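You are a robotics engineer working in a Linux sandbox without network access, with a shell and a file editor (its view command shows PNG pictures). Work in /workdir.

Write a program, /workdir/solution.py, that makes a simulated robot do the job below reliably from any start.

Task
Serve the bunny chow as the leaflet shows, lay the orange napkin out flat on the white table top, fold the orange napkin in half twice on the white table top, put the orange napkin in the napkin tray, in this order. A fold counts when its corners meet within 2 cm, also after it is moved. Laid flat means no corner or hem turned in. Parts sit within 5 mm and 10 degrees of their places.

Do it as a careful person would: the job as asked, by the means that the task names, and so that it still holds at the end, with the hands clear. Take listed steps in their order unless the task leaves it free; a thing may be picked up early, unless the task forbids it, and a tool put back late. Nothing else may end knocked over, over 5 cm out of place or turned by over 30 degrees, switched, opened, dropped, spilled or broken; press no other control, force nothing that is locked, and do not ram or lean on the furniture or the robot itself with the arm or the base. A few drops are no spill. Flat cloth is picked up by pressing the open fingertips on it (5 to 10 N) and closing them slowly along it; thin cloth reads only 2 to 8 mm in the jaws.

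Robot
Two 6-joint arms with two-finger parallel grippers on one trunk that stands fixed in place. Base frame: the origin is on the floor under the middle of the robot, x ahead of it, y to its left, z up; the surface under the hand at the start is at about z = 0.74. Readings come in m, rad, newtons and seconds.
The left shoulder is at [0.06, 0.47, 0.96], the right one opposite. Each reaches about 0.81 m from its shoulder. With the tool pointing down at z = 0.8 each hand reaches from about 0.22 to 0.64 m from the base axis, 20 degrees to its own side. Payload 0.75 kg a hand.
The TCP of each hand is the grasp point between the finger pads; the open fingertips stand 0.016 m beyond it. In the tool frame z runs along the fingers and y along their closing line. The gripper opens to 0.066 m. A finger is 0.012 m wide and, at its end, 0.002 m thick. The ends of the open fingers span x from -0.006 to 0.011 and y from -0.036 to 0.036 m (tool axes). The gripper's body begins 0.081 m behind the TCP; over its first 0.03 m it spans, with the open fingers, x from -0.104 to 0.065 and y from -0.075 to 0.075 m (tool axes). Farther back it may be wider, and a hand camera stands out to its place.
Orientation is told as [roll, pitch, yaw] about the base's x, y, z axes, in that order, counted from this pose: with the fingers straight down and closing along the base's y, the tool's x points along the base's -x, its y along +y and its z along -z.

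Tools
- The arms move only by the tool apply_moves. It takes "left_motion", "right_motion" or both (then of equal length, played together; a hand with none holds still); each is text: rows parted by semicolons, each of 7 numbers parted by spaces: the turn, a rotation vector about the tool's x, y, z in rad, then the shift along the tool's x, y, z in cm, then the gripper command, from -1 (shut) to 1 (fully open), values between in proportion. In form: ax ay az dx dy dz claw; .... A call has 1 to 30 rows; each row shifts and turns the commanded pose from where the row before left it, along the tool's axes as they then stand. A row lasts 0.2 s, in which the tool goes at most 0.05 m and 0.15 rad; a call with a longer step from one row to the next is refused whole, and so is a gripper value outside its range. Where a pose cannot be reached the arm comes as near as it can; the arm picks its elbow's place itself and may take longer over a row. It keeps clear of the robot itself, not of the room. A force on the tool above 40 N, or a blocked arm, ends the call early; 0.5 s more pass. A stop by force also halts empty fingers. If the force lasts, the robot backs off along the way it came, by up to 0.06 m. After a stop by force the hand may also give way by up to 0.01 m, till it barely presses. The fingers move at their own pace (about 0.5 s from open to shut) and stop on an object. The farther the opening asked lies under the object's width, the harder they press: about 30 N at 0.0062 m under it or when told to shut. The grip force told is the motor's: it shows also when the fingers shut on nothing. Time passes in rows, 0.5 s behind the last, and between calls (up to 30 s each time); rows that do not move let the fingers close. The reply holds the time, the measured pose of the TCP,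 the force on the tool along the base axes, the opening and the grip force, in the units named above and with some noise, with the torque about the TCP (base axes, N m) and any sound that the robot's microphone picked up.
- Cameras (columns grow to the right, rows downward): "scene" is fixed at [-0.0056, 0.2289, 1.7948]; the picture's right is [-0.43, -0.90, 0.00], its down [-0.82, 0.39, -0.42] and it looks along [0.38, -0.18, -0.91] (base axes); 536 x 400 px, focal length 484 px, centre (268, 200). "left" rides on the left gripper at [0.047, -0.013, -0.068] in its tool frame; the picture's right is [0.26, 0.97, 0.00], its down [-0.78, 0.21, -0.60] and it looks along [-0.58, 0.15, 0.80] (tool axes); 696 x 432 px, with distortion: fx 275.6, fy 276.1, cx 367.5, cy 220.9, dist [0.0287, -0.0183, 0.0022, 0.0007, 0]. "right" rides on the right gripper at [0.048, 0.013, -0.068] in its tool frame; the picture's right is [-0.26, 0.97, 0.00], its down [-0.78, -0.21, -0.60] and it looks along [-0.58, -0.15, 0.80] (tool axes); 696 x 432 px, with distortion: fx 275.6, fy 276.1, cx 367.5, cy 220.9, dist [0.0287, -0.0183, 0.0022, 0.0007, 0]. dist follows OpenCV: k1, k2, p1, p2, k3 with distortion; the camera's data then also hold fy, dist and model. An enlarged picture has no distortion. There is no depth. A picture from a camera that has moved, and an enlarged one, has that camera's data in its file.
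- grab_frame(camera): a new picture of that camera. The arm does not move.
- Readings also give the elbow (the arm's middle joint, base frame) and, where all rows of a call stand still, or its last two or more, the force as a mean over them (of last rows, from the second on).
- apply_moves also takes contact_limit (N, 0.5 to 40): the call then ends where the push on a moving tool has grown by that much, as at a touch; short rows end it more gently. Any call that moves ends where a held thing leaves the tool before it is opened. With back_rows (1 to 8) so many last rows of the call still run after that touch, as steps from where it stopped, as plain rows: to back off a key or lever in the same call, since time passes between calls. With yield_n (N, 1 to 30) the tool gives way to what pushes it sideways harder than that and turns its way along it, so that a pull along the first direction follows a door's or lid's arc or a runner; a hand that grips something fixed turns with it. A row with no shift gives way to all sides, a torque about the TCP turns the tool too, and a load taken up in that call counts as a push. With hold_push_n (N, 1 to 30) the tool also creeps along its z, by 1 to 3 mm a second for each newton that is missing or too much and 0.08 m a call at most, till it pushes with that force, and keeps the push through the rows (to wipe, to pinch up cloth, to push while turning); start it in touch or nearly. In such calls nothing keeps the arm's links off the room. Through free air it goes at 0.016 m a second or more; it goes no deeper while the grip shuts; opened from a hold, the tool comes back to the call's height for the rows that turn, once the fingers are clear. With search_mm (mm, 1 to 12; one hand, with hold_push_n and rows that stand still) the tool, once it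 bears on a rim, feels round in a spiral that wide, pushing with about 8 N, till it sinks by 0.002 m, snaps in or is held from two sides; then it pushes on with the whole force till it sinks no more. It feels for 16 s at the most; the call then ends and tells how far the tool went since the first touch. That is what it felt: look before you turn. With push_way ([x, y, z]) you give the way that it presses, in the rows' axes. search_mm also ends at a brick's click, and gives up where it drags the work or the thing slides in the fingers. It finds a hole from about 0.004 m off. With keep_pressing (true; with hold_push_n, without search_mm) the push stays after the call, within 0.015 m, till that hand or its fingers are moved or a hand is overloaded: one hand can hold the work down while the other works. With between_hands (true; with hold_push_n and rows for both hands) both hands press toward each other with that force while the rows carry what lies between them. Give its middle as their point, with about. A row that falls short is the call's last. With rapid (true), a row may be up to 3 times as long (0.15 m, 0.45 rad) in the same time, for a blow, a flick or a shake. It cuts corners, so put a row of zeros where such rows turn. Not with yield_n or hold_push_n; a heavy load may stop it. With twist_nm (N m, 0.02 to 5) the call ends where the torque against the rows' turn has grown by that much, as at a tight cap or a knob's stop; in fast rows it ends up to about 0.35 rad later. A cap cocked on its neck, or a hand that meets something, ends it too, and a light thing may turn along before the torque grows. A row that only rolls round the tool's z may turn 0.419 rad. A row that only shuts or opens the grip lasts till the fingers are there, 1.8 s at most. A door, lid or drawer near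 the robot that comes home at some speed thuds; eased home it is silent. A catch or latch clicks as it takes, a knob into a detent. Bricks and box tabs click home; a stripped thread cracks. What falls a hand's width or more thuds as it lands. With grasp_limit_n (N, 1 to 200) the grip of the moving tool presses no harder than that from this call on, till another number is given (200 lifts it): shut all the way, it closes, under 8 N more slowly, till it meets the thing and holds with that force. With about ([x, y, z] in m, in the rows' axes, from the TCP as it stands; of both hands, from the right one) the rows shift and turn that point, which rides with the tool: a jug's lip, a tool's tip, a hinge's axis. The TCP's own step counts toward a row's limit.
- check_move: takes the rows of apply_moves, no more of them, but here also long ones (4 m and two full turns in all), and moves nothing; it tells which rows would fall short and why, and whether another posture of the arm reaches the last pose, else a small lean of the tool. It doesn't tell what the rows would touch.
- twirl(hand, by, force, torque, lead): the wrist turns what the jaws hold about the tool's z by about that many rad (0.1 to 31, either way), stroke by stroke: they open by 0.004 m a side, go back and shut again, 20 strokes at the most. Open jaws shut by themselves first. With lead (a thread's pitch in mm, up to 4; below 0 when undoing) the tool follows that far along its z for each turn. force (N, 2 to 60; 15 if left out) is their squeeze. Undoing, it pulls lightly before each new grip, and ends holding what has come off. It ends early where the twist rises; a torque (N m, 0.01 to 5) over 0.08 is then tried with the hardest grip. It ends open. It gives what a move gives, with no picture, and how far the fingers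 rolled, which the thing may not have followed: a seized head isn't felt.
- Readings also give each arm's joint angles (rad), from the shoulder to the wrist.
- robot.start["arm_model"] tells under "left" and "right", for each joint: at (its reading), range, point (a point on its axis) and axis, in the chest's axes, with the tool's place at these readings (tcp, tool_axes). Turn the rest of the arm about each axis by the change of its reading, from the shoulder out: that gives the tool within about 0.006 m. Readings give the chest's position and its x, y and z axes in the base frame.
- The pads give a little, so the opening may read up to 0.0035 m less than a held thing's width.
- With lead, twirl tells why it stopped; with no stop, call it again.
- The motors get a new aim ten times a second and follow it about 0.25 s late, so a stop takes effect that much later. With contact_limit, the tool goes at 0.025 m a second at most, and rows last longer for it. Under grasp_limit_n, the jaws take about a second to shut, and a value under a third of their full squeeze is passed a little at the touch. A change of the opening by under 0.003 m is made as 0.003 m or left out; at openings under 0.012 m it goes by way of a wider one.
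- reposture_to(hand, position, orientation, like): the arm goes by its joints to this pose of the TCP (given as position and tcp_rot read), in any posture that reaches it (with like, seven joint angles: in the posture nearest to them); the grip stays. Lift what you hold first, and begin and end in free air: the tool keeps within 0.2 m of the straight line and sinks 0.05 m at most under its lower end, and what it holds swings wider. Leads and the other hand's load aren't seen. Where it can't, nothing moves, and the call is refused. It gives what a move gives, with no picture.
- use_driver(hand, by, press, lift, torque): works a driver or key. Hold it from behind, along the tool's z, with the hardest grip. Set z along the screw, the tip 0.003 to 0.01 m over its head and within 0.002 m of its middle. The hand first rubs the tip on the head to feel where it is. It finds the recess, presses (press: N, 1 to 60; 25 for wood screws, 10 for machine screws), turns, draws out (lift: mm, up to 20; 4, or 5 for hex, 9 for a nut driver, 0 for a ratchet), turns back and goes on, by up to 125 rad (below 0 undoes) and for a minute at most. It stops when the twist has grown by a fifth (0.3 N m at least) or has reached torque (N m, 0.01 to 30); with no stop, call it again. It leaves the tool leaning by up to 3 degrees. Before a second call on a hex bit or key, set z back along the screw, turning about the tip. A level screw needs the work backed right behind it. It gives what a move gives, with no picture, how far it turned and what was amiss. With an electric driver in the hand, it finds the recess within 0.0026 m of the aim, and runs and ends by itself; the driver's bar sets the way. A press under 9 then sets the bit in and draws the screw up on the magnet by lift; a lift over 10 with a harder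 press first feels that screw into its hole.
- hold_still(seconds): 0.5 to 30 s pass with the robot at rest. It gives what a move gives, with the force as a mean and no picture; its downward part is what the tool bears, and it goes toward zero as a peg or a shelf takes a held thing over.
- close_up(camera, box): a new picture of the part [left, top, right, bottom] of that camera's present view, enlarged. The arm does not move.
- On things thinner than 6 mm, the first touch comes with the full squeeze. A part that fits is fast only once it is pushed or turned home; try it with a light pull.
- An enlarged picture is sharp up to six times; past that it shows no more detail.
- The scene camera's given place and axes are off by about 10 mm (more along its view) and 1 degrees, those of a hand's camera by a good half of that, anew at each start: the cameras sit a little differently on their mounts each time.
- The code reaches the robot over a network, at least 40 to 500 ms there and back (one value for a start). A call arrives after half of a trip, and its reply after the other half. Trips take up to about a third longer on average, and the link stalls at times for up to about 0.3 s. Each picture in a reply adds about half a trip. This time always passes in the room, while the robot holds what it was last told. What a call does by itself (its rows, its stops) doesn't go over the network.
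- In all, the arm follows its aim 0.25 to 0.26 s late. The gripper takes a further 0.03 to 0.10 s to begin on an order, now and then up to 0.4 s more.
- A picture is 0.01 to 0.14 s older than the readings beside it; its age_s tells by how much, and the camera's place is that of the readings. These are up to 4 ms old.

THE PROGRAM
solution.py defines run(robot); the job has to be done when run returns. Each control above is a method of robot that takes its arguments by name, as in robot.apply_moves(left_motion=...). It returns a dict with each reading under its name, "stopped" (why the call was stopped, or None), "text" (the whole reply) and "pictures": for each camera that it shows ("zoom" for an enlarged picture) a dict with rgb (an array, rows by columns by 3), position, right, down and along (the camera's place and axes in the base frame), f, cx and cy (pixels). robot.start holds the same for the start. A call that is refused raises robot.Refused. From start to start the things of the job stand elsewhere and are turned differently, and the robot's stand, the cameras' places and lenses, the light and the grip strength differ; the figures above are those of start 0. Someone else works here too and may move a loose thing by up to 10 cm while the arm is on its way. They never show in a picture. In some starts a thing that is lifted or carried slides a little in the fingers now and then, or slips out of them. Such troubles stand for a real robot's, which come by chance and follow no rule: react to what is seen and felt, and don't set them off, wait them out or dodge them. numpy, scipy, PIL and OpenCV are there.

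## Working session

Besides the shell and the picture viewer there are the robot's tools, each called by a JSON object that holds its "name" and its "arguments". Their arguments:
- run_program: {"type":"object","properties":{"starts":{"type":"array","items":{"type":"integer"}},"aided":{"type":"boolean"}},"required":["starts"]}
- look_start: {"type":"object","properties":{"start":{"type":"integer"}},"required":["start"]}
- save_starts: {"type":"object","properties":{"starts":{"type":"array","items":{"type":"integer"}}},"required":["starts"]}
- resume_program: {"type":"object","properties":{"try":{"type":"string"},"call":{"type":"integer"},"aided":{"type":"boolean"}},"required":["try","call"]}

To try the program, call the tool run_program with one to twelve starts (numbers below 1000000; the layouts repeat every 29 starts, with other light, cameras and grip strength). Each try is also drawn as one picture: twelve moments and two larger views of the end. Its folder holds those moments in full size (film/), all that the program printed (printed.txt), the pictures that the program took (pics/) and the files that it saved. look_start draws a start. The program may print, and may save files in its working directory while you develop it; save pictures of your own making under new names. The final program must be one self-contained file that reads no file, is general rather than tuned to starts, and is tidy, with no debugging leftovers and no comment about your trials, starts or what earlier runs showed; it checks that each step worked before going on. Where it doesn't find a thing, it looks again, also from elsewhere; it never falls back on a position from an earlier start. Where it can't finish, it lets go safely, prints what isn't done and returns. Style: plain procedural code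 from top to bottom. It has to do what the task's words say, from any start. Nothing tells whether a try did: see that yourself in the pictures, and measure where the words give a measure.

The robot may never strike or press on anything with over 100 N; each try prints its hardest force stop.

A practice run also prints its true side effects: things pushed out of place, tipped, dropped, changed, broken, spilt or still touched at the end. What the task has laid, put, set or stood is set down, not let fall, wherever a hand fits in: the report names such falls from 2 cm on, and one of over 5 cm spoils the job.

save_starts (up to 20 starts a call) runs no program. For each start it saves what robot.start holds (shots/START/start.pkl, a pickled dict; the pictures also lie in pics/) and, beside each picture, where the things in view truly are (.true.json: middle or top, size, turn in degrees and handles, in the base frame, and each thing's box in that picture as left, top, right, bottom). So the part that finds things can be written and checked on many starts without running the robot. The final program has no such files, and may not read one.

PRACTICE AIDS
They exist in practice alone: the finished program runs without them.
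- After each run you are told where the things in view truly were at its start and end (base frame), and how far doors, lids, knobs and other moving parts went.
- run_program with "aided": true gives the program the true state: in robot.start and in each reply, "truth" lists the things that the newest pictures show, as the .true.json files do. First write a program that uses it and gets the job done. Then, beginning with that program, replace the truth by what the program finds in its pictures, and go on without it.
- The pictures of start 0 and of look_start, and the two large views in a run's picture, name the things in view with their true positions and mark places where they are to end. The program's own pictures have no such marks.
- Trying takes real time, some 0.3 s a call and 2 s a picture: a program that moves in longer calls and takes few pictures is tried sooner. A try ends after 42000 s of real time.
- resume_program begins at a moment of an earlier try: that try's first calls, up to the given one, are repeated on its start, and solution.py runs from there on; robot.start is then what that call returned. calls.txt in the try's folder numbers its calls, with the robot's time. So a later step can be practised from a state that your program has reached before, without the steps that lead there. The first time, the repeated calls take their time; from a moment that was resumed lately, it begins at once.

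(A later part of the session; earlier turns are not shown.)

{"name": "run_program", "arguments": {"starts": [42,54,55,56,59,61,64,66,67,68,69,70], "aided": true}}

```text
start 42: the program ran to its end; ended at 3141 s after 1658 calls; force stops 0; side effects: none; picture: runs/178_start42/film.png
truly, at the start (base frame, m): serving board middle [0.319, -0.219, 0.748], turned -88.0 degrees; curry-filled loaf middle [0.512, -0.316, 0.77], turned -111.0 degrees; bread plug middle [0.318, -0.527, 0.752], turned -5.0 degrees; sambal spoon middle [0.523, -0.102, 0.746], turned -70.0 degrees; carrot sambal dish middle [0.562, -0.445, 0.756], turned 80.0 degrees; chutney dish middle [0.366, -0.397, 0.756], turned -163.0 degrees; raita dish middle [0.291, -0.387, 0.756], turned 123.0 degrees; orange napkin middle [0.392, 0.056, 0.756], its own corners [[0.351, 0.074, 0.74], [0.337, 0.007, 0.755], [0.47, -0.067, 0.741], [0.454, 0.163, 0.743]], 35% lying open; white table top top [0.506, -0.01, 0.74], turned -90.0 degrees; tray top [0.331, 0.303, 0.745], turned -92.0 degrees; napkin tray middle [0.331, 0.303, 0.754], turned -92.0 degrees; leaflet middle [0.692, -0.094, 0.873], turned -95.0 degrees
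truly, at the end (base frame, m): serving board middle [0.318, -0.216, 0.748], turned -90.0 degrees; curry-filled loaf middle [0.32, -0.152, 0.779], turned 90.0 degrees; bread plug middle [0.321, -0.152, 0.812], turned 89.0 degrees; sambal spoon middle [0.261, -0.256, 0.755], turned -91.0 degrees; carrot sambal dish middle [0.367, -0.228, 0.765], turned 65.0 degrees; chutney dish middle [0.366, -0.292, 0.765], turned 137.0 degrees; raita dish middle [0.312, -0.26, 0.765], turned 47.0 degrees; orange napkin middle [0.381, 0.03, 0.744], its own corners [[0.475, 0.188, 0.743], [0.251, 0.169, 0.741], [0.253, -0.103, 0.741], [0.504, -0.095, 0.741]], 81% lying open; white table top top [0.506, -0.01, 0.74], turned -90.0 degrees; tray top [0.331, 0.303, 0.745], turned -92.0 degrees; napkin tray middle [0.331, 0.303, 0.754], turned -92.0 degrees

start 54: the program ran to its end; ended at 1057 s after 609 calls; force stops 0; side effects: none; picture: runs/178_start54/film.png
truly, at the start (base frame, m): serving board middle [0.289, -0.176, 0.748], turned -89.0 degrees; curry-filled loaf middle [0.386, -0.354, 0.77], turned 110.0 degrees; bread plug middle [0.429, -0.174, 0.752], turned 156.0 degrees; sambal spoon middle [0.498, -0.069, 0.746], turned 153.0 degrees; carrot sambal dish middle [0.518, -0.354, 0.756], turned 6.0 degrees; chutney dish middle [0.279, -0.461, 0.756], turned 32.0 degrees; raita dish middle [0.317, -0.02, 0.756], turned 10.0 degrees; orange napkin middle [0.383, 0.151, 0.762], its own corners [[0.359, 0.17, 0.74], [0.339, 0.112, 0.751], [0.432, 0.032, 0.741], [0.43, 0.231, 0.741]], 26% lying open; white table top top [0.506, 0.04, 0.74], turned -90.0 degrees; tray top [0.403, 0.452, 0.745], turned -67.0 degrees; napkin tray middle [0.403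, 0.452, 0.754], turned -67.0 degrees
truly, at the end (base frame, m): serving board middle [0.287, -0.173, 0.748], turned -93.0 degrees; curry-filled loaf middle [0.292, -0.111, 0.779], turned 87.0 degrees; bread plug middle [0.291, -0.111, 0.812], turned 87.0 degrees; carrot sambal dish middle [0.336, -0.188, 0.765], turned -88.0 degrees; chutney dish middle [0.332, -0.252, 0.765], turned -60.0 degrees; raita dish middle [0.28, -0.217, 0.765], turned -52.0 degrees; orange napkin middle [0.397, 0.444, 0.748], its own corners [[0.364, 0.351, 0.748], [0.362, 0.351, 0.746], [0.358, 0.353, 0.746], [0.365, 0.354, 0.754]], 26% lying open; white table top top [0.506, 0.04, 0.74], turned -90.0 degrees; tray top [0.403, 0.452, 0.745], turned -67.0 degrees; napkin tray middle [0.403, 0.452, 0.754], turned -67.0 degrees

start 55: the program ran to its end; ended at 909 s after 579 calls; force stops 0; side effects: none; picture: runs/178_start55/film.png
truly, at the start (base frame, m): serving board middle [0.307, -0.17, 0.748], turned -96.0 degrees; curry-filled loaf middle [0.467, -0.093, 0.77], turned -87.0 degrees; bread plug middle [0.486, -0.264, 0.752], turned 175.0 degrees; sambal spoon middle [0.449, -0.476, 0.746], turned -169.0 degrees; carrot sambal dish middle [0.462, -0.183, 0.756], turned 118.0 degrees; chutney dish middle [0.464, 0.005, 0.756], turned 66.0 degrees; raita dish middle [0.339, -0.413, 0.756], turned -180.0 degrees; orange napkin middle [0.384, 0.179, 0.761], its own corners [[0.356, 0.202, 0.741], [0.325, 0.152, 0.766], [0.407, 0.047, 0.742], [0.441, 0.266, 0.748]], 31% lying open; white table top top [0.506, 0.04, 0.74], turned -90.0 degrees; tray top [0.311, 0.446, 0.745], turned -88.0 degrees; leaflet middle [0.713, -0.164, 0.873], turned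 -92.0 degrees
truly, at the end (base frame, m): serving board middle [0.307, -0.167, 0.748], turned -99.0 degrees; curry-filled loaf middle [0.318, -0.105, 0.779], turned 80.0 degrees; bread plug middle [0.32, -0.106, 0.812], turned -99.0 degrees; sambal spoon middle [0.245, -0.195, 0.755], turned -99.0 degrees; carrot sambal dish middle [0.353, -0.188, 0.765], turned 18.0 degrees; chutney dish middle [0.343, -0.25, 0.765], turned -37.0 degrees; raita dish middle [0.296, -0.211, 0.765], turned -158.0 degrees; orange napkin middle [0.307, 0.442, 0.748], its own corners [[0.24, 0.372, 0.748], [0.242, 0.37, 0.747], [0.241, 0.37, 0.746], [0.24, 0.369, 0.752]], 25% lying open; white table top top [0.506, 0.04, 0.74], turned -90.0 degrees; tray top [0.311, 0.446, 0.745], turned -88.0 degrees; napkin tray middle [0.311, 0.446, 0.754], turned -88.0 degrees

start 56: the program ran to its end; ended at 2437 s after 1249 calls; force stops 1, the hardest at 40 N; side effects: none; picture: runs/178_start56/film.png
truly, at the start (base frame, m): serving board middle [0.277, -0.242, 0.748], turned -4.0 degrees; curry-filled loaf middle [0.487, -0.217, 0.77], turned 123.0 degrees; bread plug middle [0.509, -0.446, 0.752], turned -103.0 degrees; sambal spoon middle [0.379, -0.064, 0.746], turned -22.0 degrees; carrot sambal dish middle [0.319, -0.546, 0.756], turned 45.0 degrees; chutney dish middle [0.412, -0.399, 0.756], turned 138.0 degrees; raita dish middle [0.326, -0.409, 0.756], turned 163.0 degrees; orange napkin middle [0.408, 0.132, 0.759], its own corners [[0.385, 0.148, 0.74], [0.348, 0.087, 0.767], [0.454, 0.004, 0.741], [0.475, 0.211, 0.741]], 30% lying open; white table top top [0.456, -0.01, 0.74], turned -90.0 degrees; tray top [0.362, 0.382, 0.745], turned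 -80.0 degrees; leaflet middle [0.662, -0.172, 0.873], turned -92.0 degrees
truly, at the end (base frame, m): serving board middle [0.305, -0.252, 0.748], turned -2.0 degrees; curry-filled loaf middle [0.243, -0.251, 0.779], turned -2.0 degrees; bread plug middle [0.245, -0.249, 0.812], turned 178.0 degrees; sambal spoon middle [0.343, -0.308, 0.755], turned -1.0 degrees; carrot sambal dish middle [0.318, -0.203, 0.765], turned 58.0 degrees; chutney dish middle [0.382, -0.205, 0.765], turned 135.0 degrees; raita dish middle [0.348, -0.258, 0.765], turned -35.0 degrees; orange napkin middle [0.356, 0.38, 0.748], its own corners [[0.302, 0.296, 0.754], [0.307, 0.295, 0.752], [0.299, 0.301, 0.748], [0.308, 0.299, 0.757]], 26% lying open; white table top top [0.456, -0.01, 0.74], turned -90.0 degrees; tray top [0.362, 0.382, 0.745], turned -80.0 degrees; napkin tray middle [0.362, 0.382, 0.754], turned -80.0 degrees

start 59: the program ran to its end; ended at 5183 s after 2454 calls; force stops 0; side effects: none; picture: runs/178_start59/film.png
truly, at the start (base frame, m): serving board middle [0.341, -0.168, 0.748], turned -96.0 degrees; curry-filled loaf middle [0.492, -0.443, 0.77], turned 79.0 degrees; bread plug middle [0.586, 0.037, 0.752], turned -86.0 degrees; sambal spoon middle [0.469, -0.121, 0.746], turned 88.0 degrees; carrot sambal dish middle [0.535, -0.325, 0.756], turned -18.0 degrees; chutney dish middle [0.553, -0.059, 0.756], turned -13.0 degrees; raita dish middle [0.334, -0.352, 0.756], turned 115.0 degrees; orange napkin middle [0.475, 0.188, 0.755], its own corners [[0.447, 0.202, 0.74], [0.418, 0.111, 0.76], [0.496, 0.051, 0.741], [0.566, 0.292, 0.741]], 38% lying open; white table top top [0.556, 0.04, 0.74], turned -90.0 degrees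; tray top [0.38, 0.401, 0.745], turned -88.0 degrees; napkin tray middle [0.38, 0.401, 0.754], turned -88.0 degrees
truly, at the end (base frame, m): serving board middle [0.342, -0.165, 0.748], turned -96.0 degrees; curry-filled loaf middle [0.348, -0.102, 0.779], turned -96.0 degrees; bread plug middle [0.348, -0.102, 0.812], turned 84.0 degrees; sambal spoon middle [0.282, -0.197, 0.755], turned -96.0 degrees; carrot sambal dish middle [0.389, -0.182, 0.765], turned -85.0 degrees; chutney dish middle [0.383, -0.245, 0.765], turned -95.0 degrees; raita dish middle [0.333, -0.208, 0.765], turned 124.0 degrees; orange napkin middle [0.379, 0.04, 0.747], its own corners [[0.302, 0.192, 0.745], [0.286, -0.044, 0.741], [0.444, -0.108, 0.743], [0.514, 0.16, 0.741]], 64% lying open; white table top top [0.556, 0.04, 0.74], turned -90.0 degrees; tray top [0.38, 0.401, 0.745], turned -88.0 degrees; napkin tray middle [0.38, 0.401, 0.754], turned -88.0 degrees

start 61: the program ran to its end; ended at 1986 s after 1063 calls; force stops 0; side effects: none; picture: runs/178_start61/film.png
truly, at the start (base frame, m): serving board middle [0.263, -0.196, 0.748], turned -91.0 degrees; curry-filled loaf middle [0.436, -0.282, 0.77], turned 85.0 degrees; bread plug middle [0.407, 0.0, 0.752], turned 158.0 degrees; sambal spoon middle [0.424, -0.1, 0.746], turned -175.0 degrees; carrot sambal dish middle [0.399, -0.385, 0.756], turned -76.0 degrees; chutney dish middle [0.389, -0.163, 0.756], turned 176.0 degrees; raita dish middle [0.343, -0.473, 0.756], turned 29.0 degrees; orange napkin middle [0.373, 0.183, 0.758], its own corners [[0.348, 0.197, 0.741], [0.331, 0.107, 0.746], [0.41, 0.06, 0.743], [0.429, 0.27, 0.741]], 30% lying open; white table top top [0.456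, 0.04, 0.74], turned -90.0 degrees; tray top [0.365, 0.44, 0.745], turned -117.0 degrees; leaflet middle [0.654, -0.123, 0.873], turned -88.0 degrees; napkin tray middle [0.365, 0.44, 0.754], turned -117.0 degrees
truly, at the end (base frame, m): serving board middle [0.296, -0.196, 0.748], turned -89.0 degrees; curry-filled loaf middle [0.296, -0.133, 0.779], turned -89.0 degrees; bread plug middle [0.298, -0.134, 0.812], turned -89.0 degrees; sambal spoon middle [0.24, -0.237, 0.755], turned -90.0 degrees; carrot sambal dish middle [0.346, -0.207, 0.765], turned -166.0 degrees; chutney dish middle [0.347, -0.271, 0.765], turned 86.0 degrees; raita dish middle [0.293, -0.241, 0.765], turned 135.0 degrees; orange napkin middle [0.357, 0.433, 0.748], its own corners [[0.267, 0.399, 0.753], [0.266, 0.404, 0.754], [0.262, 0.405, 0.746], [0.264, 0.401, 0.746]], 26% lying open; white table top top [0.456, 0.04, 0.74], turned -90.0 degrees; tray top [0.365, 0.44, 0.745], turned -117.0 degrees; napkin tray middle [0.365, 0.44, 0.754], turned -117.0 degrees

start 64: the program ran to its end; ended at 1293 s after 674 calls; force stops 0; side effects: none; picture: runs/178_start64/film.png
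truly, at the start (base frame, m): serving board middle [0.414, -0.07, 0.748], turned 92.0 degrees; curry-filled loaf middle [0.53, -0.282, 0.77], turned -60.0 degrees; bread plug middle [0.368, -0.308, 0.752], turned -123.0 degrees; sambal spoon middle [0.584, 0.023, 0.746], turned -19.0 degrees; carrot sambal dish middle [0.627, -0.193, 0.756], turned 151.0 degrees; chutney dish middle [0.568, -0.091, 0.756], turned -96.0 degrees; raita dish middle [0.609, -0.384, 0.756], turned -33.0 degrees; orange napkin middle [0.559, 0.23, 0.759], its own corners [[0.536, 0.255, 0.74], [0.564, 0.155, 0.746], [0.599, 0.095, 0.741], [0.62, 0.304, 0.741]], 29% lying open; white table top top [0.606, 0.09, 0.74], turned -90.0 degrees; tray top [0.493, 0.513, 0.745], turned -94.0 degrees
truly, at the end (base frame, m): serving board middle [0.419, -0.068, 0.748], turned 91.0 degrees; curry-filled loaf middle [0.421, -0.131, 0.779], turned -89.0 degrees; bread plug middle [0.421, -0.129, 0.812], turned -89.0 degrees; sambal spoon middle [0.474, -0.027, 0.755], turned 91.0 degrees; carrot sambal dish middle [0.369, -0.057, 0.765], turned 32.0 degrees; chutney dish middle [0.368, 0.007, 0.765], turned -157.0 degrees; raita dish middle [0.422, -0.025, 0.765], turned -62.0 degrees; orange napkin middle [0.478, 0.508, 0.751], its own corners [[0.401, 0.441, 0.747], [0.413, 0.439, 0.746], [0.406, 0.457, 0.746], [0.399, 0.454, 0.748]], 26% lying open; white table top top [0.606, 0.09, 0.74], turned -90.0 degrees; tray top [0.493, 0.513, 0.745], turned -94.0 degrees; napkin tray middle [0.493, 0.513, 0.754], turned -94.0 degrees

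start 66: the program ran to its end; ended at 1994 s after 1147 calls; force stops 0; side effects: none; picture: runs/178_start66/film.png
truly, at the start (base frame, m): serving board middle [0.293, -0.067, 0.748], turned -87.0 degrees; curry-filled loaf middle [0.48, -0.174, 0.77], turned 85.0 degrees; bread plug middle [0.311, -0.301, 0.752], turned -95.0 degrees; sambal spoon middle [0.503, -0.043, 0.746], turned 108.0 degrees; carrot sambal dish middle [0.516, -0.353, 0.756], turned -104.0 degrees; chutney dish middle [0.562, -0.154, 0.756], turned 70.0 degrees; raita dish middle [0.31, -0.38, 0.756], turned 47.0 degrees; orange napkin middle [0.455, 0.181, 0.76], its own corners [[0.439, 0.205, 0.74], [0.402, 0.144, 0.758], [0.46, 0.046, 0.741], [0.534, 0.232, 0.742]], 27% lying open; white table top top [0.506, 0.04, 0.74], turned -90.0 degrees; tray top [0.357, 0.433, 0.745], turned -79.0 degrees; leaflet middle [0.707, -0.158, 0.873], turned -91.0 degrees
truly, at the end (base frame, m): serving board middle [0.301, -0.064, 0.748], turned -88.0 degrees; curry-filled loaf middle [0.297, 0.0, 0.779], turned -88.0 degrees; bread plug middle [0.299, -0.002, 0.812], turned 92.0 degrees; sambal spoon middle [0.245, -0.109, 0.755], turned -88.0 degrees; carrot sambal dish middle [0.35, -0.074, 0.765], turned -162.0 degrees; chutney dish middle [0.353, -0.138, 0.765], turned -18.0 degrees; raita dish middle [0.298, -0.109, 0.765], turned 63.0 degrees; orange napkin middle [0.435, 0.083, 0.744], its own corners [[0.437, -0.017, 0.746], [0.41, 0.012, 0.749], [0.439, -0.014, 0.746], [0.436, -0.016, 0.747]], 25% lying open; white table top top [0.506, 0.04, 0.74], turned -90.0 degrees; tray top [0.357, 0.433, 0.745], turned -79.0 degrees; napkin tray middle [0.357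, 0.433, 0.754], turned -79.0 degrees

start 67: the program ran to its end; ended at 956 s after 582 calls; force stops 0; side effects: none; picture: runs/178_start67/film.png
truly, at the start (base frame, m): serving board middle [0.245, -0.292, 0.748], turned -82.0 degrees; curry-filled loaf middle [0.466, -0.352, 0.77], turned 116.0 degrees; bread plug middle [0.443, -0.255, 0.752], turned 169.0 degrees; sambal spoon middle [0.468, -0.148, 0.746], turned 15.0 degrees; carrot sambal dish middle [0.403, -0.448, 0.756], turned 95.0 degrees; chutney dish middle [0.485, -0.489, 0.756], turned 12.0 degrees; raita dish middle [0.353, -0.537, 0.756], turned -30.0 degrees; orange napkin middle [0.353, 0.073, 0.758], its own corners [[0.319, 0.087, 0.741], [0.363, -0.029, 0.757], [0.4, -0.047, 0.741], [0.4, 0.174, 0.741]], 33% lying open; white table top top [0.456, -0.06, 0.74], turned -90.0 degrees; tray top [0.358, 0.328, 0.745], turned -99.0 degrees; leaflet middle [0.644, -0.21, 0.873], turned -90.0 degrees; napkin tray middle [0.358, 0.328, 0.754], turned -99.0 degrees
truly, at the end (base frame, m): serving board middle [0.281, -0.287, 0.748], turned -80.0 degrees; curry-filled loaf middle [0.272, -0.224, 0.779], turned 100.0 degrees; bread plug middle [0.271, -0.223, 0.812], turned 99.0 degrees; sambal spoon middle [0.231, -0.337, 0.755], turned -81.0 degrees; carrot sambal dish middle [0.331, -0.291, 0.765], turned 41.0 degrees; chutney dish middle [0.342, -0.353, 0.765], turned -67.0 degrees; raita dish middle [0.284, -0.332, 0.765], turned -7.0 degrees; orange napkin middle [0.351, 0.327, 0.748], its own corners [[0.27, 0.266, 0.747], [0.283, 0.261, 0.746], [0.28, 0.272, 0.746], [0.269, 0.268, 0.749]], 27% lying open; white table top top [0.456, -0.06, 0.74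], turned -90.0 degrees; tray top [0.358, 0.328, 0.745], turned -99.0 degrees; napkin tray middle [0.358, 0.328, 0.754], turned -99.0 degrees

start 68: the program ran to its end; ended at 1361 s after 825 calls; force stops 0; side effects: none; picture: runs/178_start68/film.png
truly, at the start (base frame, m): serving board middle [0.356, -0.125, 0.748], turned -90.0 degrees; curry-filled loaf middle [0.563, -0.215, 0.77], turned -137.0 degrees; bread plug middle [0.518, 0.036, 0.752], turned -1.0 degrees; sambal spoon middle [0.586, -0.041, 0.746], turned 81.0 degrees; carrot sambal dish middle [0.31, -0.29, 0.756], turned 14.0 degrees; chutney dish middle [0.358, -0.397, 0.756], turned -140.0 degrees; raita dish middle [0.531, -0.35, 0.756], turned 39.0 degrees; orange napkin middle [0.47, 0.251, 0.757], its own corners [[0.455, 0.267, 0.741], [0.415, 0.215, 0.755], [0.449, 0.127, 0.741], [0.553, 0.3, 0.74]], 30% lying open; white table top top [0.556, 0.09, 0.74], turned -90.0 degrees; tray top [0.493, 0.509, 0.745], turned -93.0 degrees; napkin tray middle [0.493, 0.509, 0.754], turned -93.0 degrees
truly, at the end (base frame, m): serving board middle [0.365, -0.12, 0.748], turned -91.0 degrees; curry-filled loaf middle [0.368, -0.056, 0.779], turned 89.0 degrees; bread plug middle [0.369, -0.056, 0.812], turned -90.0 degrees; sambal spoon middle [0.309, -0.157, 0.755], turned -91.0 degrees; carrot sambal dish middle [0.414, -0.133, 0.765], turned -48.0 degrees; chutney dish middle [0.413, -0.197, 0.765], turned 132.0 degrees; raita dish middle [0.36, -0.164, 0.765], turned 83.0 degrees; orange napkin middle [0.484, 0.505, 0.748], its own corners [[0.412, 0.435, 0.747], [0.417, 0.434, 0.746], [0.41, 0.444, 0.746], [0.419, 0.443, 0.758]], 26% lying open; white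 table top top [0.556, 0.09, 0.74], turned -90.0 degrees; tray top [0.493, 0.509, 0.745], turned -93.0 degrees; napkin tray middle [0.493, 0.509, 0.754], turned -93.0 degrees

start 69: the program ran to its end; ended at 408 s after 256 calls; force stops 0; side effects: none; picture: runs/178_start69/film.png
truly, at the start (base frame, m): serving board middle [0.331, -0.171, 0.748], turned -87.0 degrees; curry-filled loaf middle [0.585, -0.171, 0.77], turned 12.0 degrees; bread plug middle [0.614, -0.348, 0.752], turned -130.0 degrees; sambal spoon middle [0.515, -0.032, 0.746], turned 78.0 degrees; carrot sambal dish middle [0.469, -0.132, 0.756], turned 95.0 degrees; chutney dish middle [0.464, -0.326, 0.756], turned -104.0 degrees; raita dish middle [0.425, -0.479, 0.756], turned -96.0 degrees; orange napkin middle [0.429, 0.175, 0.762], its own corners [[0.419, 0.213, 0.741], [0.424, 0.091, 0.744], [0.427, 0.04, 0.741], [0.511, 0.244, 0.744]], 28% lying open; white table top top [0.556, 0.04, 0.74], turned -90.0 degrees; tray top [0.355, 0.346, 0.745], turned -91.0 degrees; leaflet middle [0.761, -0.127, 0.873], turned -90.0 degrees; napkin tray middle [0.355, 0.346, 0.754], turned -91.0 degrees
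truly, at the end (base frame, m): serving board middle [0.331, -0.171, 0.748], turned -87.0 degrees; curry-filled loaf middle [0.608, -0.102, 0.77], turned 11.0 degrees; bread plug middle [0.614, -0.348, 0.752], turned -130.0 degrees; sambal spoon middle [0.491, -0.131, 0.746], turned -99.0 degrees; carrot sambal dish middle [0.32, 0.015, 0.756], turned 95.0 degrees; chutney dish middle [0.464, -0.326, 0.756], turned -104.0 degrees; raita dish middle [0.425, -0.479, 0.756], turned -96.0 degrees; orange napkin middle [0.429, 0.175, 0.762], its own corners [[0.419, 0.213, 0.741], [0.424, 0.091, 0.744], [0.427, 0.04, 0.741], [0.511, 0.244, 0.744]], 28% lying open; white table top top [0.556, 0.04, 0.74], turned -90.0 degrees; tray top [0.355, 0.346, 0.745], turned -91.0 degrees; napkin tray middle [0.355, 0.346, 0.754], turned -91.0 degrees

start 70: the program ran to its end; ended at 921 s after 578 calls; force stops 0; side effects: none; picture: runs/178_start70/film.png
truly, at the start (base frame, m): serving board middle [0.354, -0.242, 0.748], turned -80.0 degrees; curry-filled loaf middle [0.327, -0.578, 0.77], turned -21.0 degrees; bread plug middle [0.589, -0.322, 0.752], turned -62.0 degrees; sambal spoon middle [0.563, -0.186, 0.746], turned -64.0 degrees; carrot sambal dish middle [0.591, -0.488, 0.756], turned -33.0 degrees; chutney dish middle [0.441, -0.539, 0.756], turned 61.0 degrees; raita dish middle [0.382, -0.466, 0.756], turned 83.0 degrees; orange napkin middle [0.511, 0.106, 0.76], its own corners [[0.49, 0.116, 0.74], [0.452, 0.057, 0.756], [0.509, -0.024, 0.741], [0.598, 0.18, 0.744]], 30% lying open; white table top top [0.556, -0.06, 0.74], turned -90.0 degrees; tray top [0.467, 0.298, 0.745], turned -106.0 degrees; leaflet middle [0.754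, -0.232, 0.873], turned -89.0 degrees; napkin tray middle [0.467, 0.298, 0.754], turned -106.0 degrees
truly, at the end (base frame, m): serving board middle [0.351, -0.242, 0.748], turned -80.0 degrees; curry-filled loaf middle [0.341, -0.179, 0.779], turned 100.0 degrees; bread plug middle [0.343, -0.178, 0.812], turned 100.0 degrees; sambal spoon middle [0.304, -0.289, 0.755], turned -79.0 degrees; carrot sambal dish middle [0.402, -0.245, 0.765], turned -113.0 degrees; chutney dish middle [0.413, -0.308, 0.765], turned -18.0 degrees; raita dish middle [0.356, -0.286, 0.765], turned 80.0 degrees; orange napkin middle [0.461, 0.301, 0.749], its own corners [[0.378, 0.245, 0.746], [0.378, 0.244, 0.746], [0.381, 0.26, 0.746], [0.376, 0.253, 0.748]], 26% lying open; white table top top [0.556, -0.06, 0.74], turned -90.0 degrees; tray top [0.467, 0.298, 0.745], turned -106.0 degrees; napkin tray middle [0.467, 0.298, 0.754], turned -106.0 degrees
```

```bash
cd /workdir; for s in 42 54 55 56 59 61 64 66 67 68 69 70; do echo "== $s"; grep -E "VARIANT|LIFTED|CHECK|^F2|^TRAY|   lag|pinched U|^END|Stopped" runs/178_start$s/dev.txt | cut -c1-170; done
```

```text
== 42
   lag 0 {'left': 0.044, 'right': 0.044}
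LIFTED 1 seen [[116, 118], [116, 118]] true [105 122 114 123] [ 21  18 -21 -24] h [44, 43] [0.0016, 0.0022] False
   lag 0 {'left': 0.044, 'right': 0.044}
LIFTED 1 seen [[115, 116], [116, 116]] true [105 120 114 120] [ 13  14 -23 -24] h [45, 44] [0.0016, 0.002] False
   lag 0 {'left': 0.044, 'right': 0.044}
LIFTED 1 seen [[116, 116], [116, 116]] true [107 120 114 122] [ 15  12 -23 -26] h [45, 43] [0.0018, 0.0016] True
   CHECK 2 ok true 4
VARIANT B 1
   lag 1 {'left': 0.044, 'right': np.float64(0.04800000000000009)}
   pinched U 34 L 23 shift 1/2 y -1,-2 top 20
LIFTED 2 seen [[119, 118], [123, 129]] true [114 124 118 133] [-22 -16 -19 -12] h [45, 44] [0.0022, 0.0018] True
VARIANT C 2
   lag 1 {'left': 0.044, 'right': np.float64(0.05200000000000001)}
   pinched U 27 L 24 shift 3/3 y -4,3 top 21
LIFTED 2 seen [[121, 117], [118, 124]] true [110 125 111 122] [-19 -17 -20 -23] h [44, 44] [0.0036, 0.0032] False
VARIANT A 3
   lag -1 {'left': 0.044, 'right': np.float64(0.047999999999999925)}
   pinched U 37 L 29 shift 9/6 y -9,10 top 24
LIFTED 2 seen [[118, 118], [111, 123]] true [ 97 122 100 122] [-41 -21 -38 -23] h [46, 46] [0.0016, 0.004] False
VARIANT B 4
   lag 1 {'left': 0.044, 'right': np.float64(0.04800000000000008)}
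   pinched U 44 L 26 shift 11/9 y -16,11 top 23
LIFTED 2 seen [[124, 119], [110, 130]] true [ 96 125 104 135] [-40 -19 -34 -16] h [46, 44] [0.0016, 0.0024] False
VARIANT C 5
   lag 0 {'left': 0.044, 'right': np.float64(0.05000000000000009)}
   pinched U 40 L 14 shift 11/8 y -9,13 top 16
LIFTED 2 seen [[139, 123], [120, 127]] true [ 98 126 115 143] [-41 -15 -26  -8] h [46, 42] [0.0016, 0.002] False
VARIANT A 6
   lag -0 {'left': 0.044, 'right': np.float64(0.046)}
   pinched U 31 L 8 shift 2/4 y 5,13 top 24
LIFTED 2 seen [[128, 122], [137, 131]] true [112 126 133 138] [-25 -19   5 -15] h [45, 45] [0.0016, 0.0018] False
   lag 0 {'left': 0.044, 'right': 0.044}
LIFTED 1 seen [[119, 121], [120, 112]] true [112 124 113  92] [ 12   8 -23 -15] h [43, 44] [0.0016, 0.0018] False
   lag 0 {'left': 0.044, 'right': 0.044}
LIFTED 1 seen [[120, 120], [120, 112]] true [111 125 115  91] [ 18  10 -20 -16] h [44, 44] [0.0016, 0.0018] False
   lag 0 {'left': 0.044, 'right': 0.044}
LIFTED 1 seen [[118, 117], [120, 113]] true [108 122 115  92] [ 21  16 -21 -14] h [46, 45] [0.0018, 0.0018] False
   lag 0 {'left': 0.044, 'right': 0.044}
LIFTED 1 seen [[119, 118], [121, 112]] true [110 123 116  92] [ 19  11 -23 -17] h [45, 44] [0.0016, 0.0016] False
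END ['loaf', 'plug', 'chutney', 'carrot', 'raita', 'spoon', 'napkin laid flat', 'napkin laid flat', 'napkin laid flat', 'napkin laid flat', 'board back in its place'] 314
== 54
   lag 0 {'left': 0.044, 'right': 0.044}
LIFTED 1 seen [[111, 116], [118, 115]] true [108 120 115 116] [ 25  16 -12 -20] h [45, 45] [0.0017, 0.0017] True
   CHECK 2 ok true 6
VARIANT B 1
   lag -1 {'left': 0.044, 'right': np.float64(0.047999999999999925)}
   pinched U 36 L 37 shift -2/-2 y -2,-11 top 19
LIFTED 2 seen [[120, 117], [124, 117]] true [115 116 115 121] [-12 -17 -15 -17] h [44, 45] [0.0024, 0.0024] True
VARIANT C 2
   lag 2 {'left': 0.044, 'right': np.float64(0.0540000000000001)}
   pinched U 52 L 48 shift 0/-4 y -7,-11 top 24
LIFTED 2 seen [[122, 117], [106, 109]] true [ 94 105  96 107] [-32 -27 -31 -27] h [43, 43] [0.0019, 0.0034] True
   CHECK 4 ok true 14
F2 max 14 rel 1,-4,-5 0,-5,-8 -8,-9,-8 c3 [ 466. -105.    9.] open 0.26 top 15
TRAY max 11 rel 2,-2,-6 2,-4,-8 -2,-7,-8 c3 [365. 354.  14.] open 0.26 top 23
END ['loaf', 'plug', 'chutney', 'carrot', 'raita', 'spoon', 'napkin laid flat', 'first fold', 'second fold', 'napkin in the tray', 'board back in its place'] 1057.2
== 55
   lag 0 {'left': 0.044, 'right': 0.044}
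LIFTED 1 seen [[114, 122], [119, 119]] true [118 118 119 112] [ 22  18 -19 -23] h [45, 45] [0.0018, 0.0017] True
   CHECK 2 ok true 6
VARIANT C 1
   lag -1 {'left': 0.044, 'right': np.float64(0.051999999999999956)}
   pinched U 55 L 50 shift -11/-11 y 1,-20 top 23
LIFTED 2 seen [[123, 117], [119, 110]] true [119 100 117 105] [-19 -25 -23 -23] h [43, 43] [0.0045, 0.0028] False
VARIANT A 2
   lag -1 {'left': 0.044, 'right': np.float64(0.04799999999999992)}
   pinched U 60 L 55 shift 4/7 y -8,-7 top 29
LIFTED 2 seen [[120, 122], [106, 111]] true [103 101 100  96] [-22 -26 -23 -26] h [42, 42] [0.0022, 0.0031] True
   CHECK 4 ok true 7
F2 max 7 rel -2,1,-4 1,3,-6 -4,-1,-6 c3 [466. -86.   7.] open 0.25 top 16
TRAY max 6 rel -3,0,-4 -1,2,-5 -1,1,-6 c3 [240. 369.  12.] open 0.25 top 21
END ['loaf', 'plug', 'chutney', 'carrot', 'raita', 'spoon', 'napkin laid flat', 'first fold', 'second fold', 'napkin in the tray', 'board back in its place'] 908.9
== 56
   lag 0 {'left': 0.044, 'right': 0.044}
LIFTED 1 seen [[115, 114], [114, 117]] true [114 111 116 116] [ 16  11 -16 -19] h [46, 45] [0.0019, 0.0015] True
   CHECK 2 ok true 25
   lag 0 {'left': 0.044, 'right': 0.044}
LIFTED 1 seen [[118, 118], [118, 120]] true [120 116 109 117] [ 16  21 -20 -16] h [42, 46] [0.0019, 0.0019] True
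   CHECK 2 ok true 7
VARIANT A 1
   lag 2 {'left': 0.044, 'right': np.float64(0.05000000000000001)}
   pinched U 49 L 47 shift -6/-2 y 5,-12 top 22
LIFTED 2 seen [[119, 118], [117, 112]] true [113 103 115 105] [-24 -36 -22 -38] h [44, 49] [0.0022, 0.0026] True
VARIANT B 2
   lag -1 {'left': 0.044, 'right': np.float64(0.04799999999999991)}
   pinched U 27 L 15 shift 2/0 y 4,5 top 22
LIFTED 2 seen [[115, 122], [121, 121]] true [118 114 114 119] [-21 -20 -22 -22] h [43, 47] [0.0019, 0.003] True
   CHECK 4 ok true 15
F2 max 15 rel 3,-6,-2 4,0,-5 -8,-9,-8 c3 [481. -66.  12.] open 0.27 top 14
TRAY max 13 rel 2,-7,-3 4,-2,-5 -4,-8,-9 c3 [308. 299.  17.] open 0.26 top 24
END ['loaf', 'plug', 'chutney', 'carrot', 'raita', 'spoon', 'napkin laid flat', 'first fold', 'second fold', 'napkin in the tray', 'board back in its place'] 2436.5
== 59
END ['loaf', 'plug', 'chutney', 'carrot', 'raita', 'spoon', 'board back in its place'] 5183.0
== 61
   lag 0 {'left': 0.044, 'right': 0.044}
LIFTED 1 seen [[114, 112], [116, 121]] true [112 117 115 119] [ 16  16 -17 -19] h [45, 42] [0.0019, 0.0024] True
   CHECK 2 ok true 7
VARIANT C 1
   lag 0 {'left': 0.044, 'right': np.float64(0.05)}
   pinched U 35 L 34 shift 2/2 y -6,-1 top 19
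LIFTED 2 seen [[119, 118], [123, 120]] true [119 118 117 119] [-19 -24 -22 -21] h [44, 43] [0.0044, 0.0026] True
VARIANT A 2
   lag 4 {'left': 0.044, 'right': np.float64(0.054)}
   pinched U 43 L 38 shift 3/-1 y -2,-4 top 19
LIFTED 2 seen [[120, 117], [106, 122]] true [ 98 121  95 123] [-33 -16 -34 -16] h [46, 45] [0.0026, 0.0092] False
VARIANT B 3
   lag 0 {'left': 0.044, 'right': np.float64(0.04600000000000007)}
   pinched U 31 L 10 shift 6/5 y -5,9 top 20
LIFTED 2 seen [[127, 119], [121, 130]] true [115 121 120 133] [-23 -15 -19  -6] h [45, 46] [0.0036, 0.0019] True
   CHECK 4 ok true 65
F2 max 65 rel -3,52,-2 -32,43,-9 -33,-6,-8 c3 [469. -81.   9.] open 0.26 top 37
   lag 0 {'left': 0.044, 'right': 0.044}
LIFTED 1 seen [[114, 121], [119, 122]] true [109 121 117 122] [ 21  16 -15 -18] h [44, 44] [0.0017, 0.0019] True
   CHECK 2 ok true 11
VARIANT C 4
   lag -1 {'left': 0.044, 'right': np.float64(0.05199999999999994)}
   pinched U 34 L 34 shift -4/-5 y 2,-9 top 24
LIFTED 2 seen [[126, 115], [121, 120]] true [112 117 115 121] [-24 -21 -19 -16] h [44, 45] [0.0036, 0.0041] True
   CHECK 4 ok true 13
F2 max 13 rel 1,2,7 -2,-1,8 -8,-6,3 c3 [473. -71.   1.] open 0.26 top 14
TRAY max 10 rel 0,4,7 -4,0,8 -3,-4,0 c3 [264. 401.   6.] open 0.26 top 17
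END ['loaf', 'plug', 'chutney', 'carrot', 'raita', 'spoon', 'napkin laid flat', 'first fold', 'second fold', 'napkin in the tray', 'board back in its place'] 1986.0
== 64
   lag 0 {'left': 0.044, 'right': 0.044}
LIFTED 1 seen [[115, 115], [118, 112]] true [118 115 121 108] [ 20  18 -17 -21] h [44, 47] [0.0021, 0.0021] True
   CHECK 2 ok true 4
VARIANT C 1
   lag -1 {'left': 0.044, 'right': np.float64(0.05199999999999997)}
   pinched U 66 L 43 shift 3/-2 y -11,-13 top 19
LIFTED 2 seen [[132, 124], [117, 121]] true [105 108 119 117] [-24 -19 -20 -15] h [42, 41] [0.0018, 0.0028] True
VARIANT A 2
   lag -1 {'left': 0.044, 'right': np.float64(0.048000000000000015)}
   pinched U 24 L 19 shift -1/3 y 8,5 top 22
LIFTED 2 seen [[122, 116], [120, 123]] true [117 113 119 122] [-20 -21 -24 -17] h [44, 44] [0.0018, 0.0024] True
   CHECK 4 ok true 28
F2 max 28 rel 5,-1,0 -3,20,-1 -21,9,-1 c3 [463. -65.   2.] open 0.25 top 29
TRAY max 21 rel 13,3,-1 14,15,-2 -4,7,-2 c3 [399. 454.   8.] open 0.26 top 36
END ['loaf', 'plug', 'chutney', 'carrot', 'raita', 'spoon', 'napkin laid flat', 'first fold', 'second fold', 'napkin in the tray', 'board back in its place'] 1292.5
== 66
   lag 0 {'left': 0.044, 'right': 0.044}
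LIFTED 1 seen [[115, 118], [114, 114]] true [118 114 114 111] [  6   9 -24 -16] h [43, 47] [0.0022, 0.0017] True
   CHECK 2 ok true 11
VARIANT B 1
   lag 2 {'left': 0.044, 'right': np.float64(0.05000000000000007)}
   pinched U 33 L 33 shift -4/-4 y 1,-2 top 18
LIFTED 2 seen [[120, 119], [120, 125]] true [119 113 122 115] [-13 -13 -15 -17] h [46, 45] [0.0042, 0.0017] True
VARIANT C 2
   lag 0 {'left': 0.044, 'right': np.float64(0.05000000000000008)}
   pinched U 54 L 32 shift -11/1 y -2,-8 top 22
LIFTED 2 seen [[119, 125], [118, 116]] true [120  87 116 111] [-19 -24 -25 -23] h [45, 47] [0.0039, 0.0025] False
VARIANT A 3
   lag 0 {'left': 0.044, 'right': np.float64(0.04600000000000001)}
   pinched U 40 L 28 shift -7/-6 y -0,-1 top 23
LIFTED 2 seen [[122, 121], [121, 115]] true [122  89 118 111] [-17 -15 -21 -19] h [42, 44] [0.0045, 0.002] False
VARIANT B 4
   lag 2 {'left': 0.044, 'right': np.float64(0.05000000000000003)}
   pinched U 38 L 28 shift 8/6 y -13,8 top 22
LIFTED 2 seen [[129, 121], [113, 125]] true [107 110 105 124] [-30 -10 -30 -10] h [44, 43] [0.0042, 0.002] False
VARIANT C 5
   lag -1 {'left': 0.044, 'right': np.float64(0.05199999999999992)}
   pinched U 23 L 20 shift -0/0 y 1,3 top 23
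LIFTED 2 seen [[123, 119], [120, 128]] true [120 112 100 127] [-19  -7 -28  -6] h [44, 43] [0.0034, 0.0034] False
VARIANT A 6
   lag -2 {'left': 0.044, 'right': np.float64(0.05000000000000002)}
   pinched U 30 L 23 shift 4/5 y -8,8 top 22
LIFTED 2 seen [[118, 121], [118, 127]] true [119 109 102 126] [-23 -11 -31  -9] h [41, 45] [0.0045, 0.0034] False
   lag 0 {'left': 0.044, 'right': 0.044}
LIFTED 1 seen [[121, 120], [119, 122]] true [117 116 119 113] [ 24  22 -16  -4] h [45, 43] [0.0017, 0.002] True
   CHECK 2 ok true 15
VARIANT B 7
   lag -1 {'left': 0.044, 'right': np.float64(0.04800000000000001)}
   pinched U 33 L 35 shift -3/-2 y 0,-5 top 18
LIFTED 2 seen [[123, 119], [126, 120]] true [108 113 120 114] [-16 -18 -16 -17] h [45, 44] [0.0036, 0.0025] True
   CHECK 4 ok true 40
F2 max 40 rel 1,0,-1 -39,0,1 1,3,-1 c3 [471. -75.   8.] open 0.25 top 18
END ['loaf', 'plug', 'chutney', 'carrot', 'raita', 'spoon', 'napkin laid flat', 'first fold', 'board back in its place'] 1994.5
== 67
   lag 0 {'left': 0.044, 'right': 0.044}
LIFTED 1 seen [[113, 113], [114, 118]] true [118 112 121 109] [ 27  20  -8 -17] h [44, 46] [0.0016, 0.0016] True
   CHECK 2 ok true 6
VARIANT C 1
   lag -2 {'left': 0.044, 'right': np.float64(0.05399999999999993)}
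   pinched U 54 L 49 shift -6/-10 y -2,-20 top 21
LIFTED 2 seen [[119, 117], [120, 114]] true [121  97 124  99] [ -9 -31 -10 -34] h [44, 44] [0.0036, 0.0028] False
VARIANT A 2
   lag -1 {'left': 0.044, 'right': np.float64(0.047999999999999945)}
   pinched U 34 L 35 shift 4/4 y 5,4 top 23
LIFTED 2 seen [[118, 118], [121, 119]] true [122 112 120 112] [-13 -21 -15 -22] h [45, 47] [0.0024, 0.0024] True
   CHECK 4 ok true 21
F2 max 21 rel 1,0,-1 0,16,-1 -18,9,-1 c3 [462. -61.   2.] open 0.26 top 25
TRAY max 16 rel 2,1,-2 5,15,-3 -5,10,-3 c3 [269. 268.   9.] open 0.27 top 25
END ['loaf', 'plug', 'chutney', 'carrot', 'raita', 'spoon', 'napkin laid flat', 'first fold', 'second fold', 'napkin in the tray', 'board back in its place'] 956.1
== 68
   lag 0 {'left': 0.044, 'right': 0.044}
LIFTED 1 seen [[114, 121], [116, 116]] true [117 108 116 113] [ 14  16 -22 -15] h [45, 45] [0.0017, 0.0017] True
   CHECK 2 ok true 10
VARIANT A 1
   lag 4 {'left': 0.044, 'right': np.float64(0.054)}
   pinched U 42 L 38 shift 7/7 y -5,2 top 22
LIFTED 2 seen [[129, 119], [114, 124]] true [100 115 113 117] [-30  -7 -25 -12] h [45, 45] [0.0025, 0.0084] False
VARIANT B 2
   lag 0 {'left': 0.044, 'right': np.float64(0.04600000000000005)}
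   pinched U 28 L 13 shift 0/10 y -6,5 top 23
LIFTED 2 seen [[127, 120], [122, 130]] true [116 111 100 130] [-24  -8 -32  -3] h [46, 45] [0.0053, 0.0017] False
VARIANT C 3
   lag 0 {'left': 0.044, 'right': np.float64(0.05000000000000003)}
   pinched U 30 L 9 shift -3/5 y 1,4 top 21
LIFTED 2 seen [[124, 120], [124, 129]] true [119 109 102 130] [-21 -10 -27   0] h [44, 47] [0.0025, 0.002] False
VARIANT A 4
   lag 0 {'left': 0.044, 'right': np.float64(0.046000000000000055)}
   pinched U 25 L 21 shift 2/1 y 1,1 top 19
LIFTED 2 seen [[123, 118], [126, 122]] true [123 114 114 119] [-17 -11 -22 -20] h [44, 43] [0.0022, 0.0056] True
   CHECK 4 ok true 20
F2 max 20 rel 7,-5,-12 8,1,-13 -8,-11,-10 c3 [476. -71.  14.] open 0.27 top 19
TRAY max 15 rel 8,-7,-11 9,-2,-12 -1,-9,-12 c3 [419. 443.  18.] open 0.26 top 24
END ['loaf', 'plug', 'chutney', 'carrot', 'raita', 'spoon', 'napkin laid flat', 'first fold', 'second fold', 'napkin in the tray', 'board back in its place'] 1360.9
== 69
END [] 407.8
== 70
   lag 0 {'left': 0.044, 'right': 0.044}
LIFTED 1 seen [[114, 114], [117, 116]] true [113 119 120 112] [ 15   8 -17 -23] h [43, 44] [0.0017, 0.002] True
   CHECK 2 ok true 3
VARIANT C 1
   lag 0 {'left': 0.044, 'right': np.float64(0.05)}
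   pinched U 58 L 58 shift -5/-6 y -6,-13 top 22
LIFTED 2 seen [[120, 115], [115, 108]] true [115  94 117  95] [-26 -43 -25 -44] h [45, 47] [0.0022, 0.0031] False
VARIANT A 2
   lag 1 {'left': 0.044, 'right': np.float64(0.048000000000000057)}
   pinched U 27 L 27 shift 1/2 y 3,3 top 22
LIFTED 2 seen [[120, 115], [117, 120]] true [117 114 118 114] [-21 -29 -22 -29] h [46, 46] [0.0017, 0.0025] True
   CHECK 4 ok true 26
F2 max 26 rel 1,1,-1 -2,2,-1 -25,-4,-1 c3 [ 467. -118.    2.] open 0.25 top 27
TRAY max 16 rel 7,4,-2 8,4,-2 -8,3,-2 c3 [376. 253.   8.] open 0.26 top 27
END ['loaf', 'plug', 'chutney', 'carrot', 'raita', 'spoon', 'napkin laid flat', 'first fold', 'second fold', 'napkin in the tray', 'board back in its place'] 921.2
```

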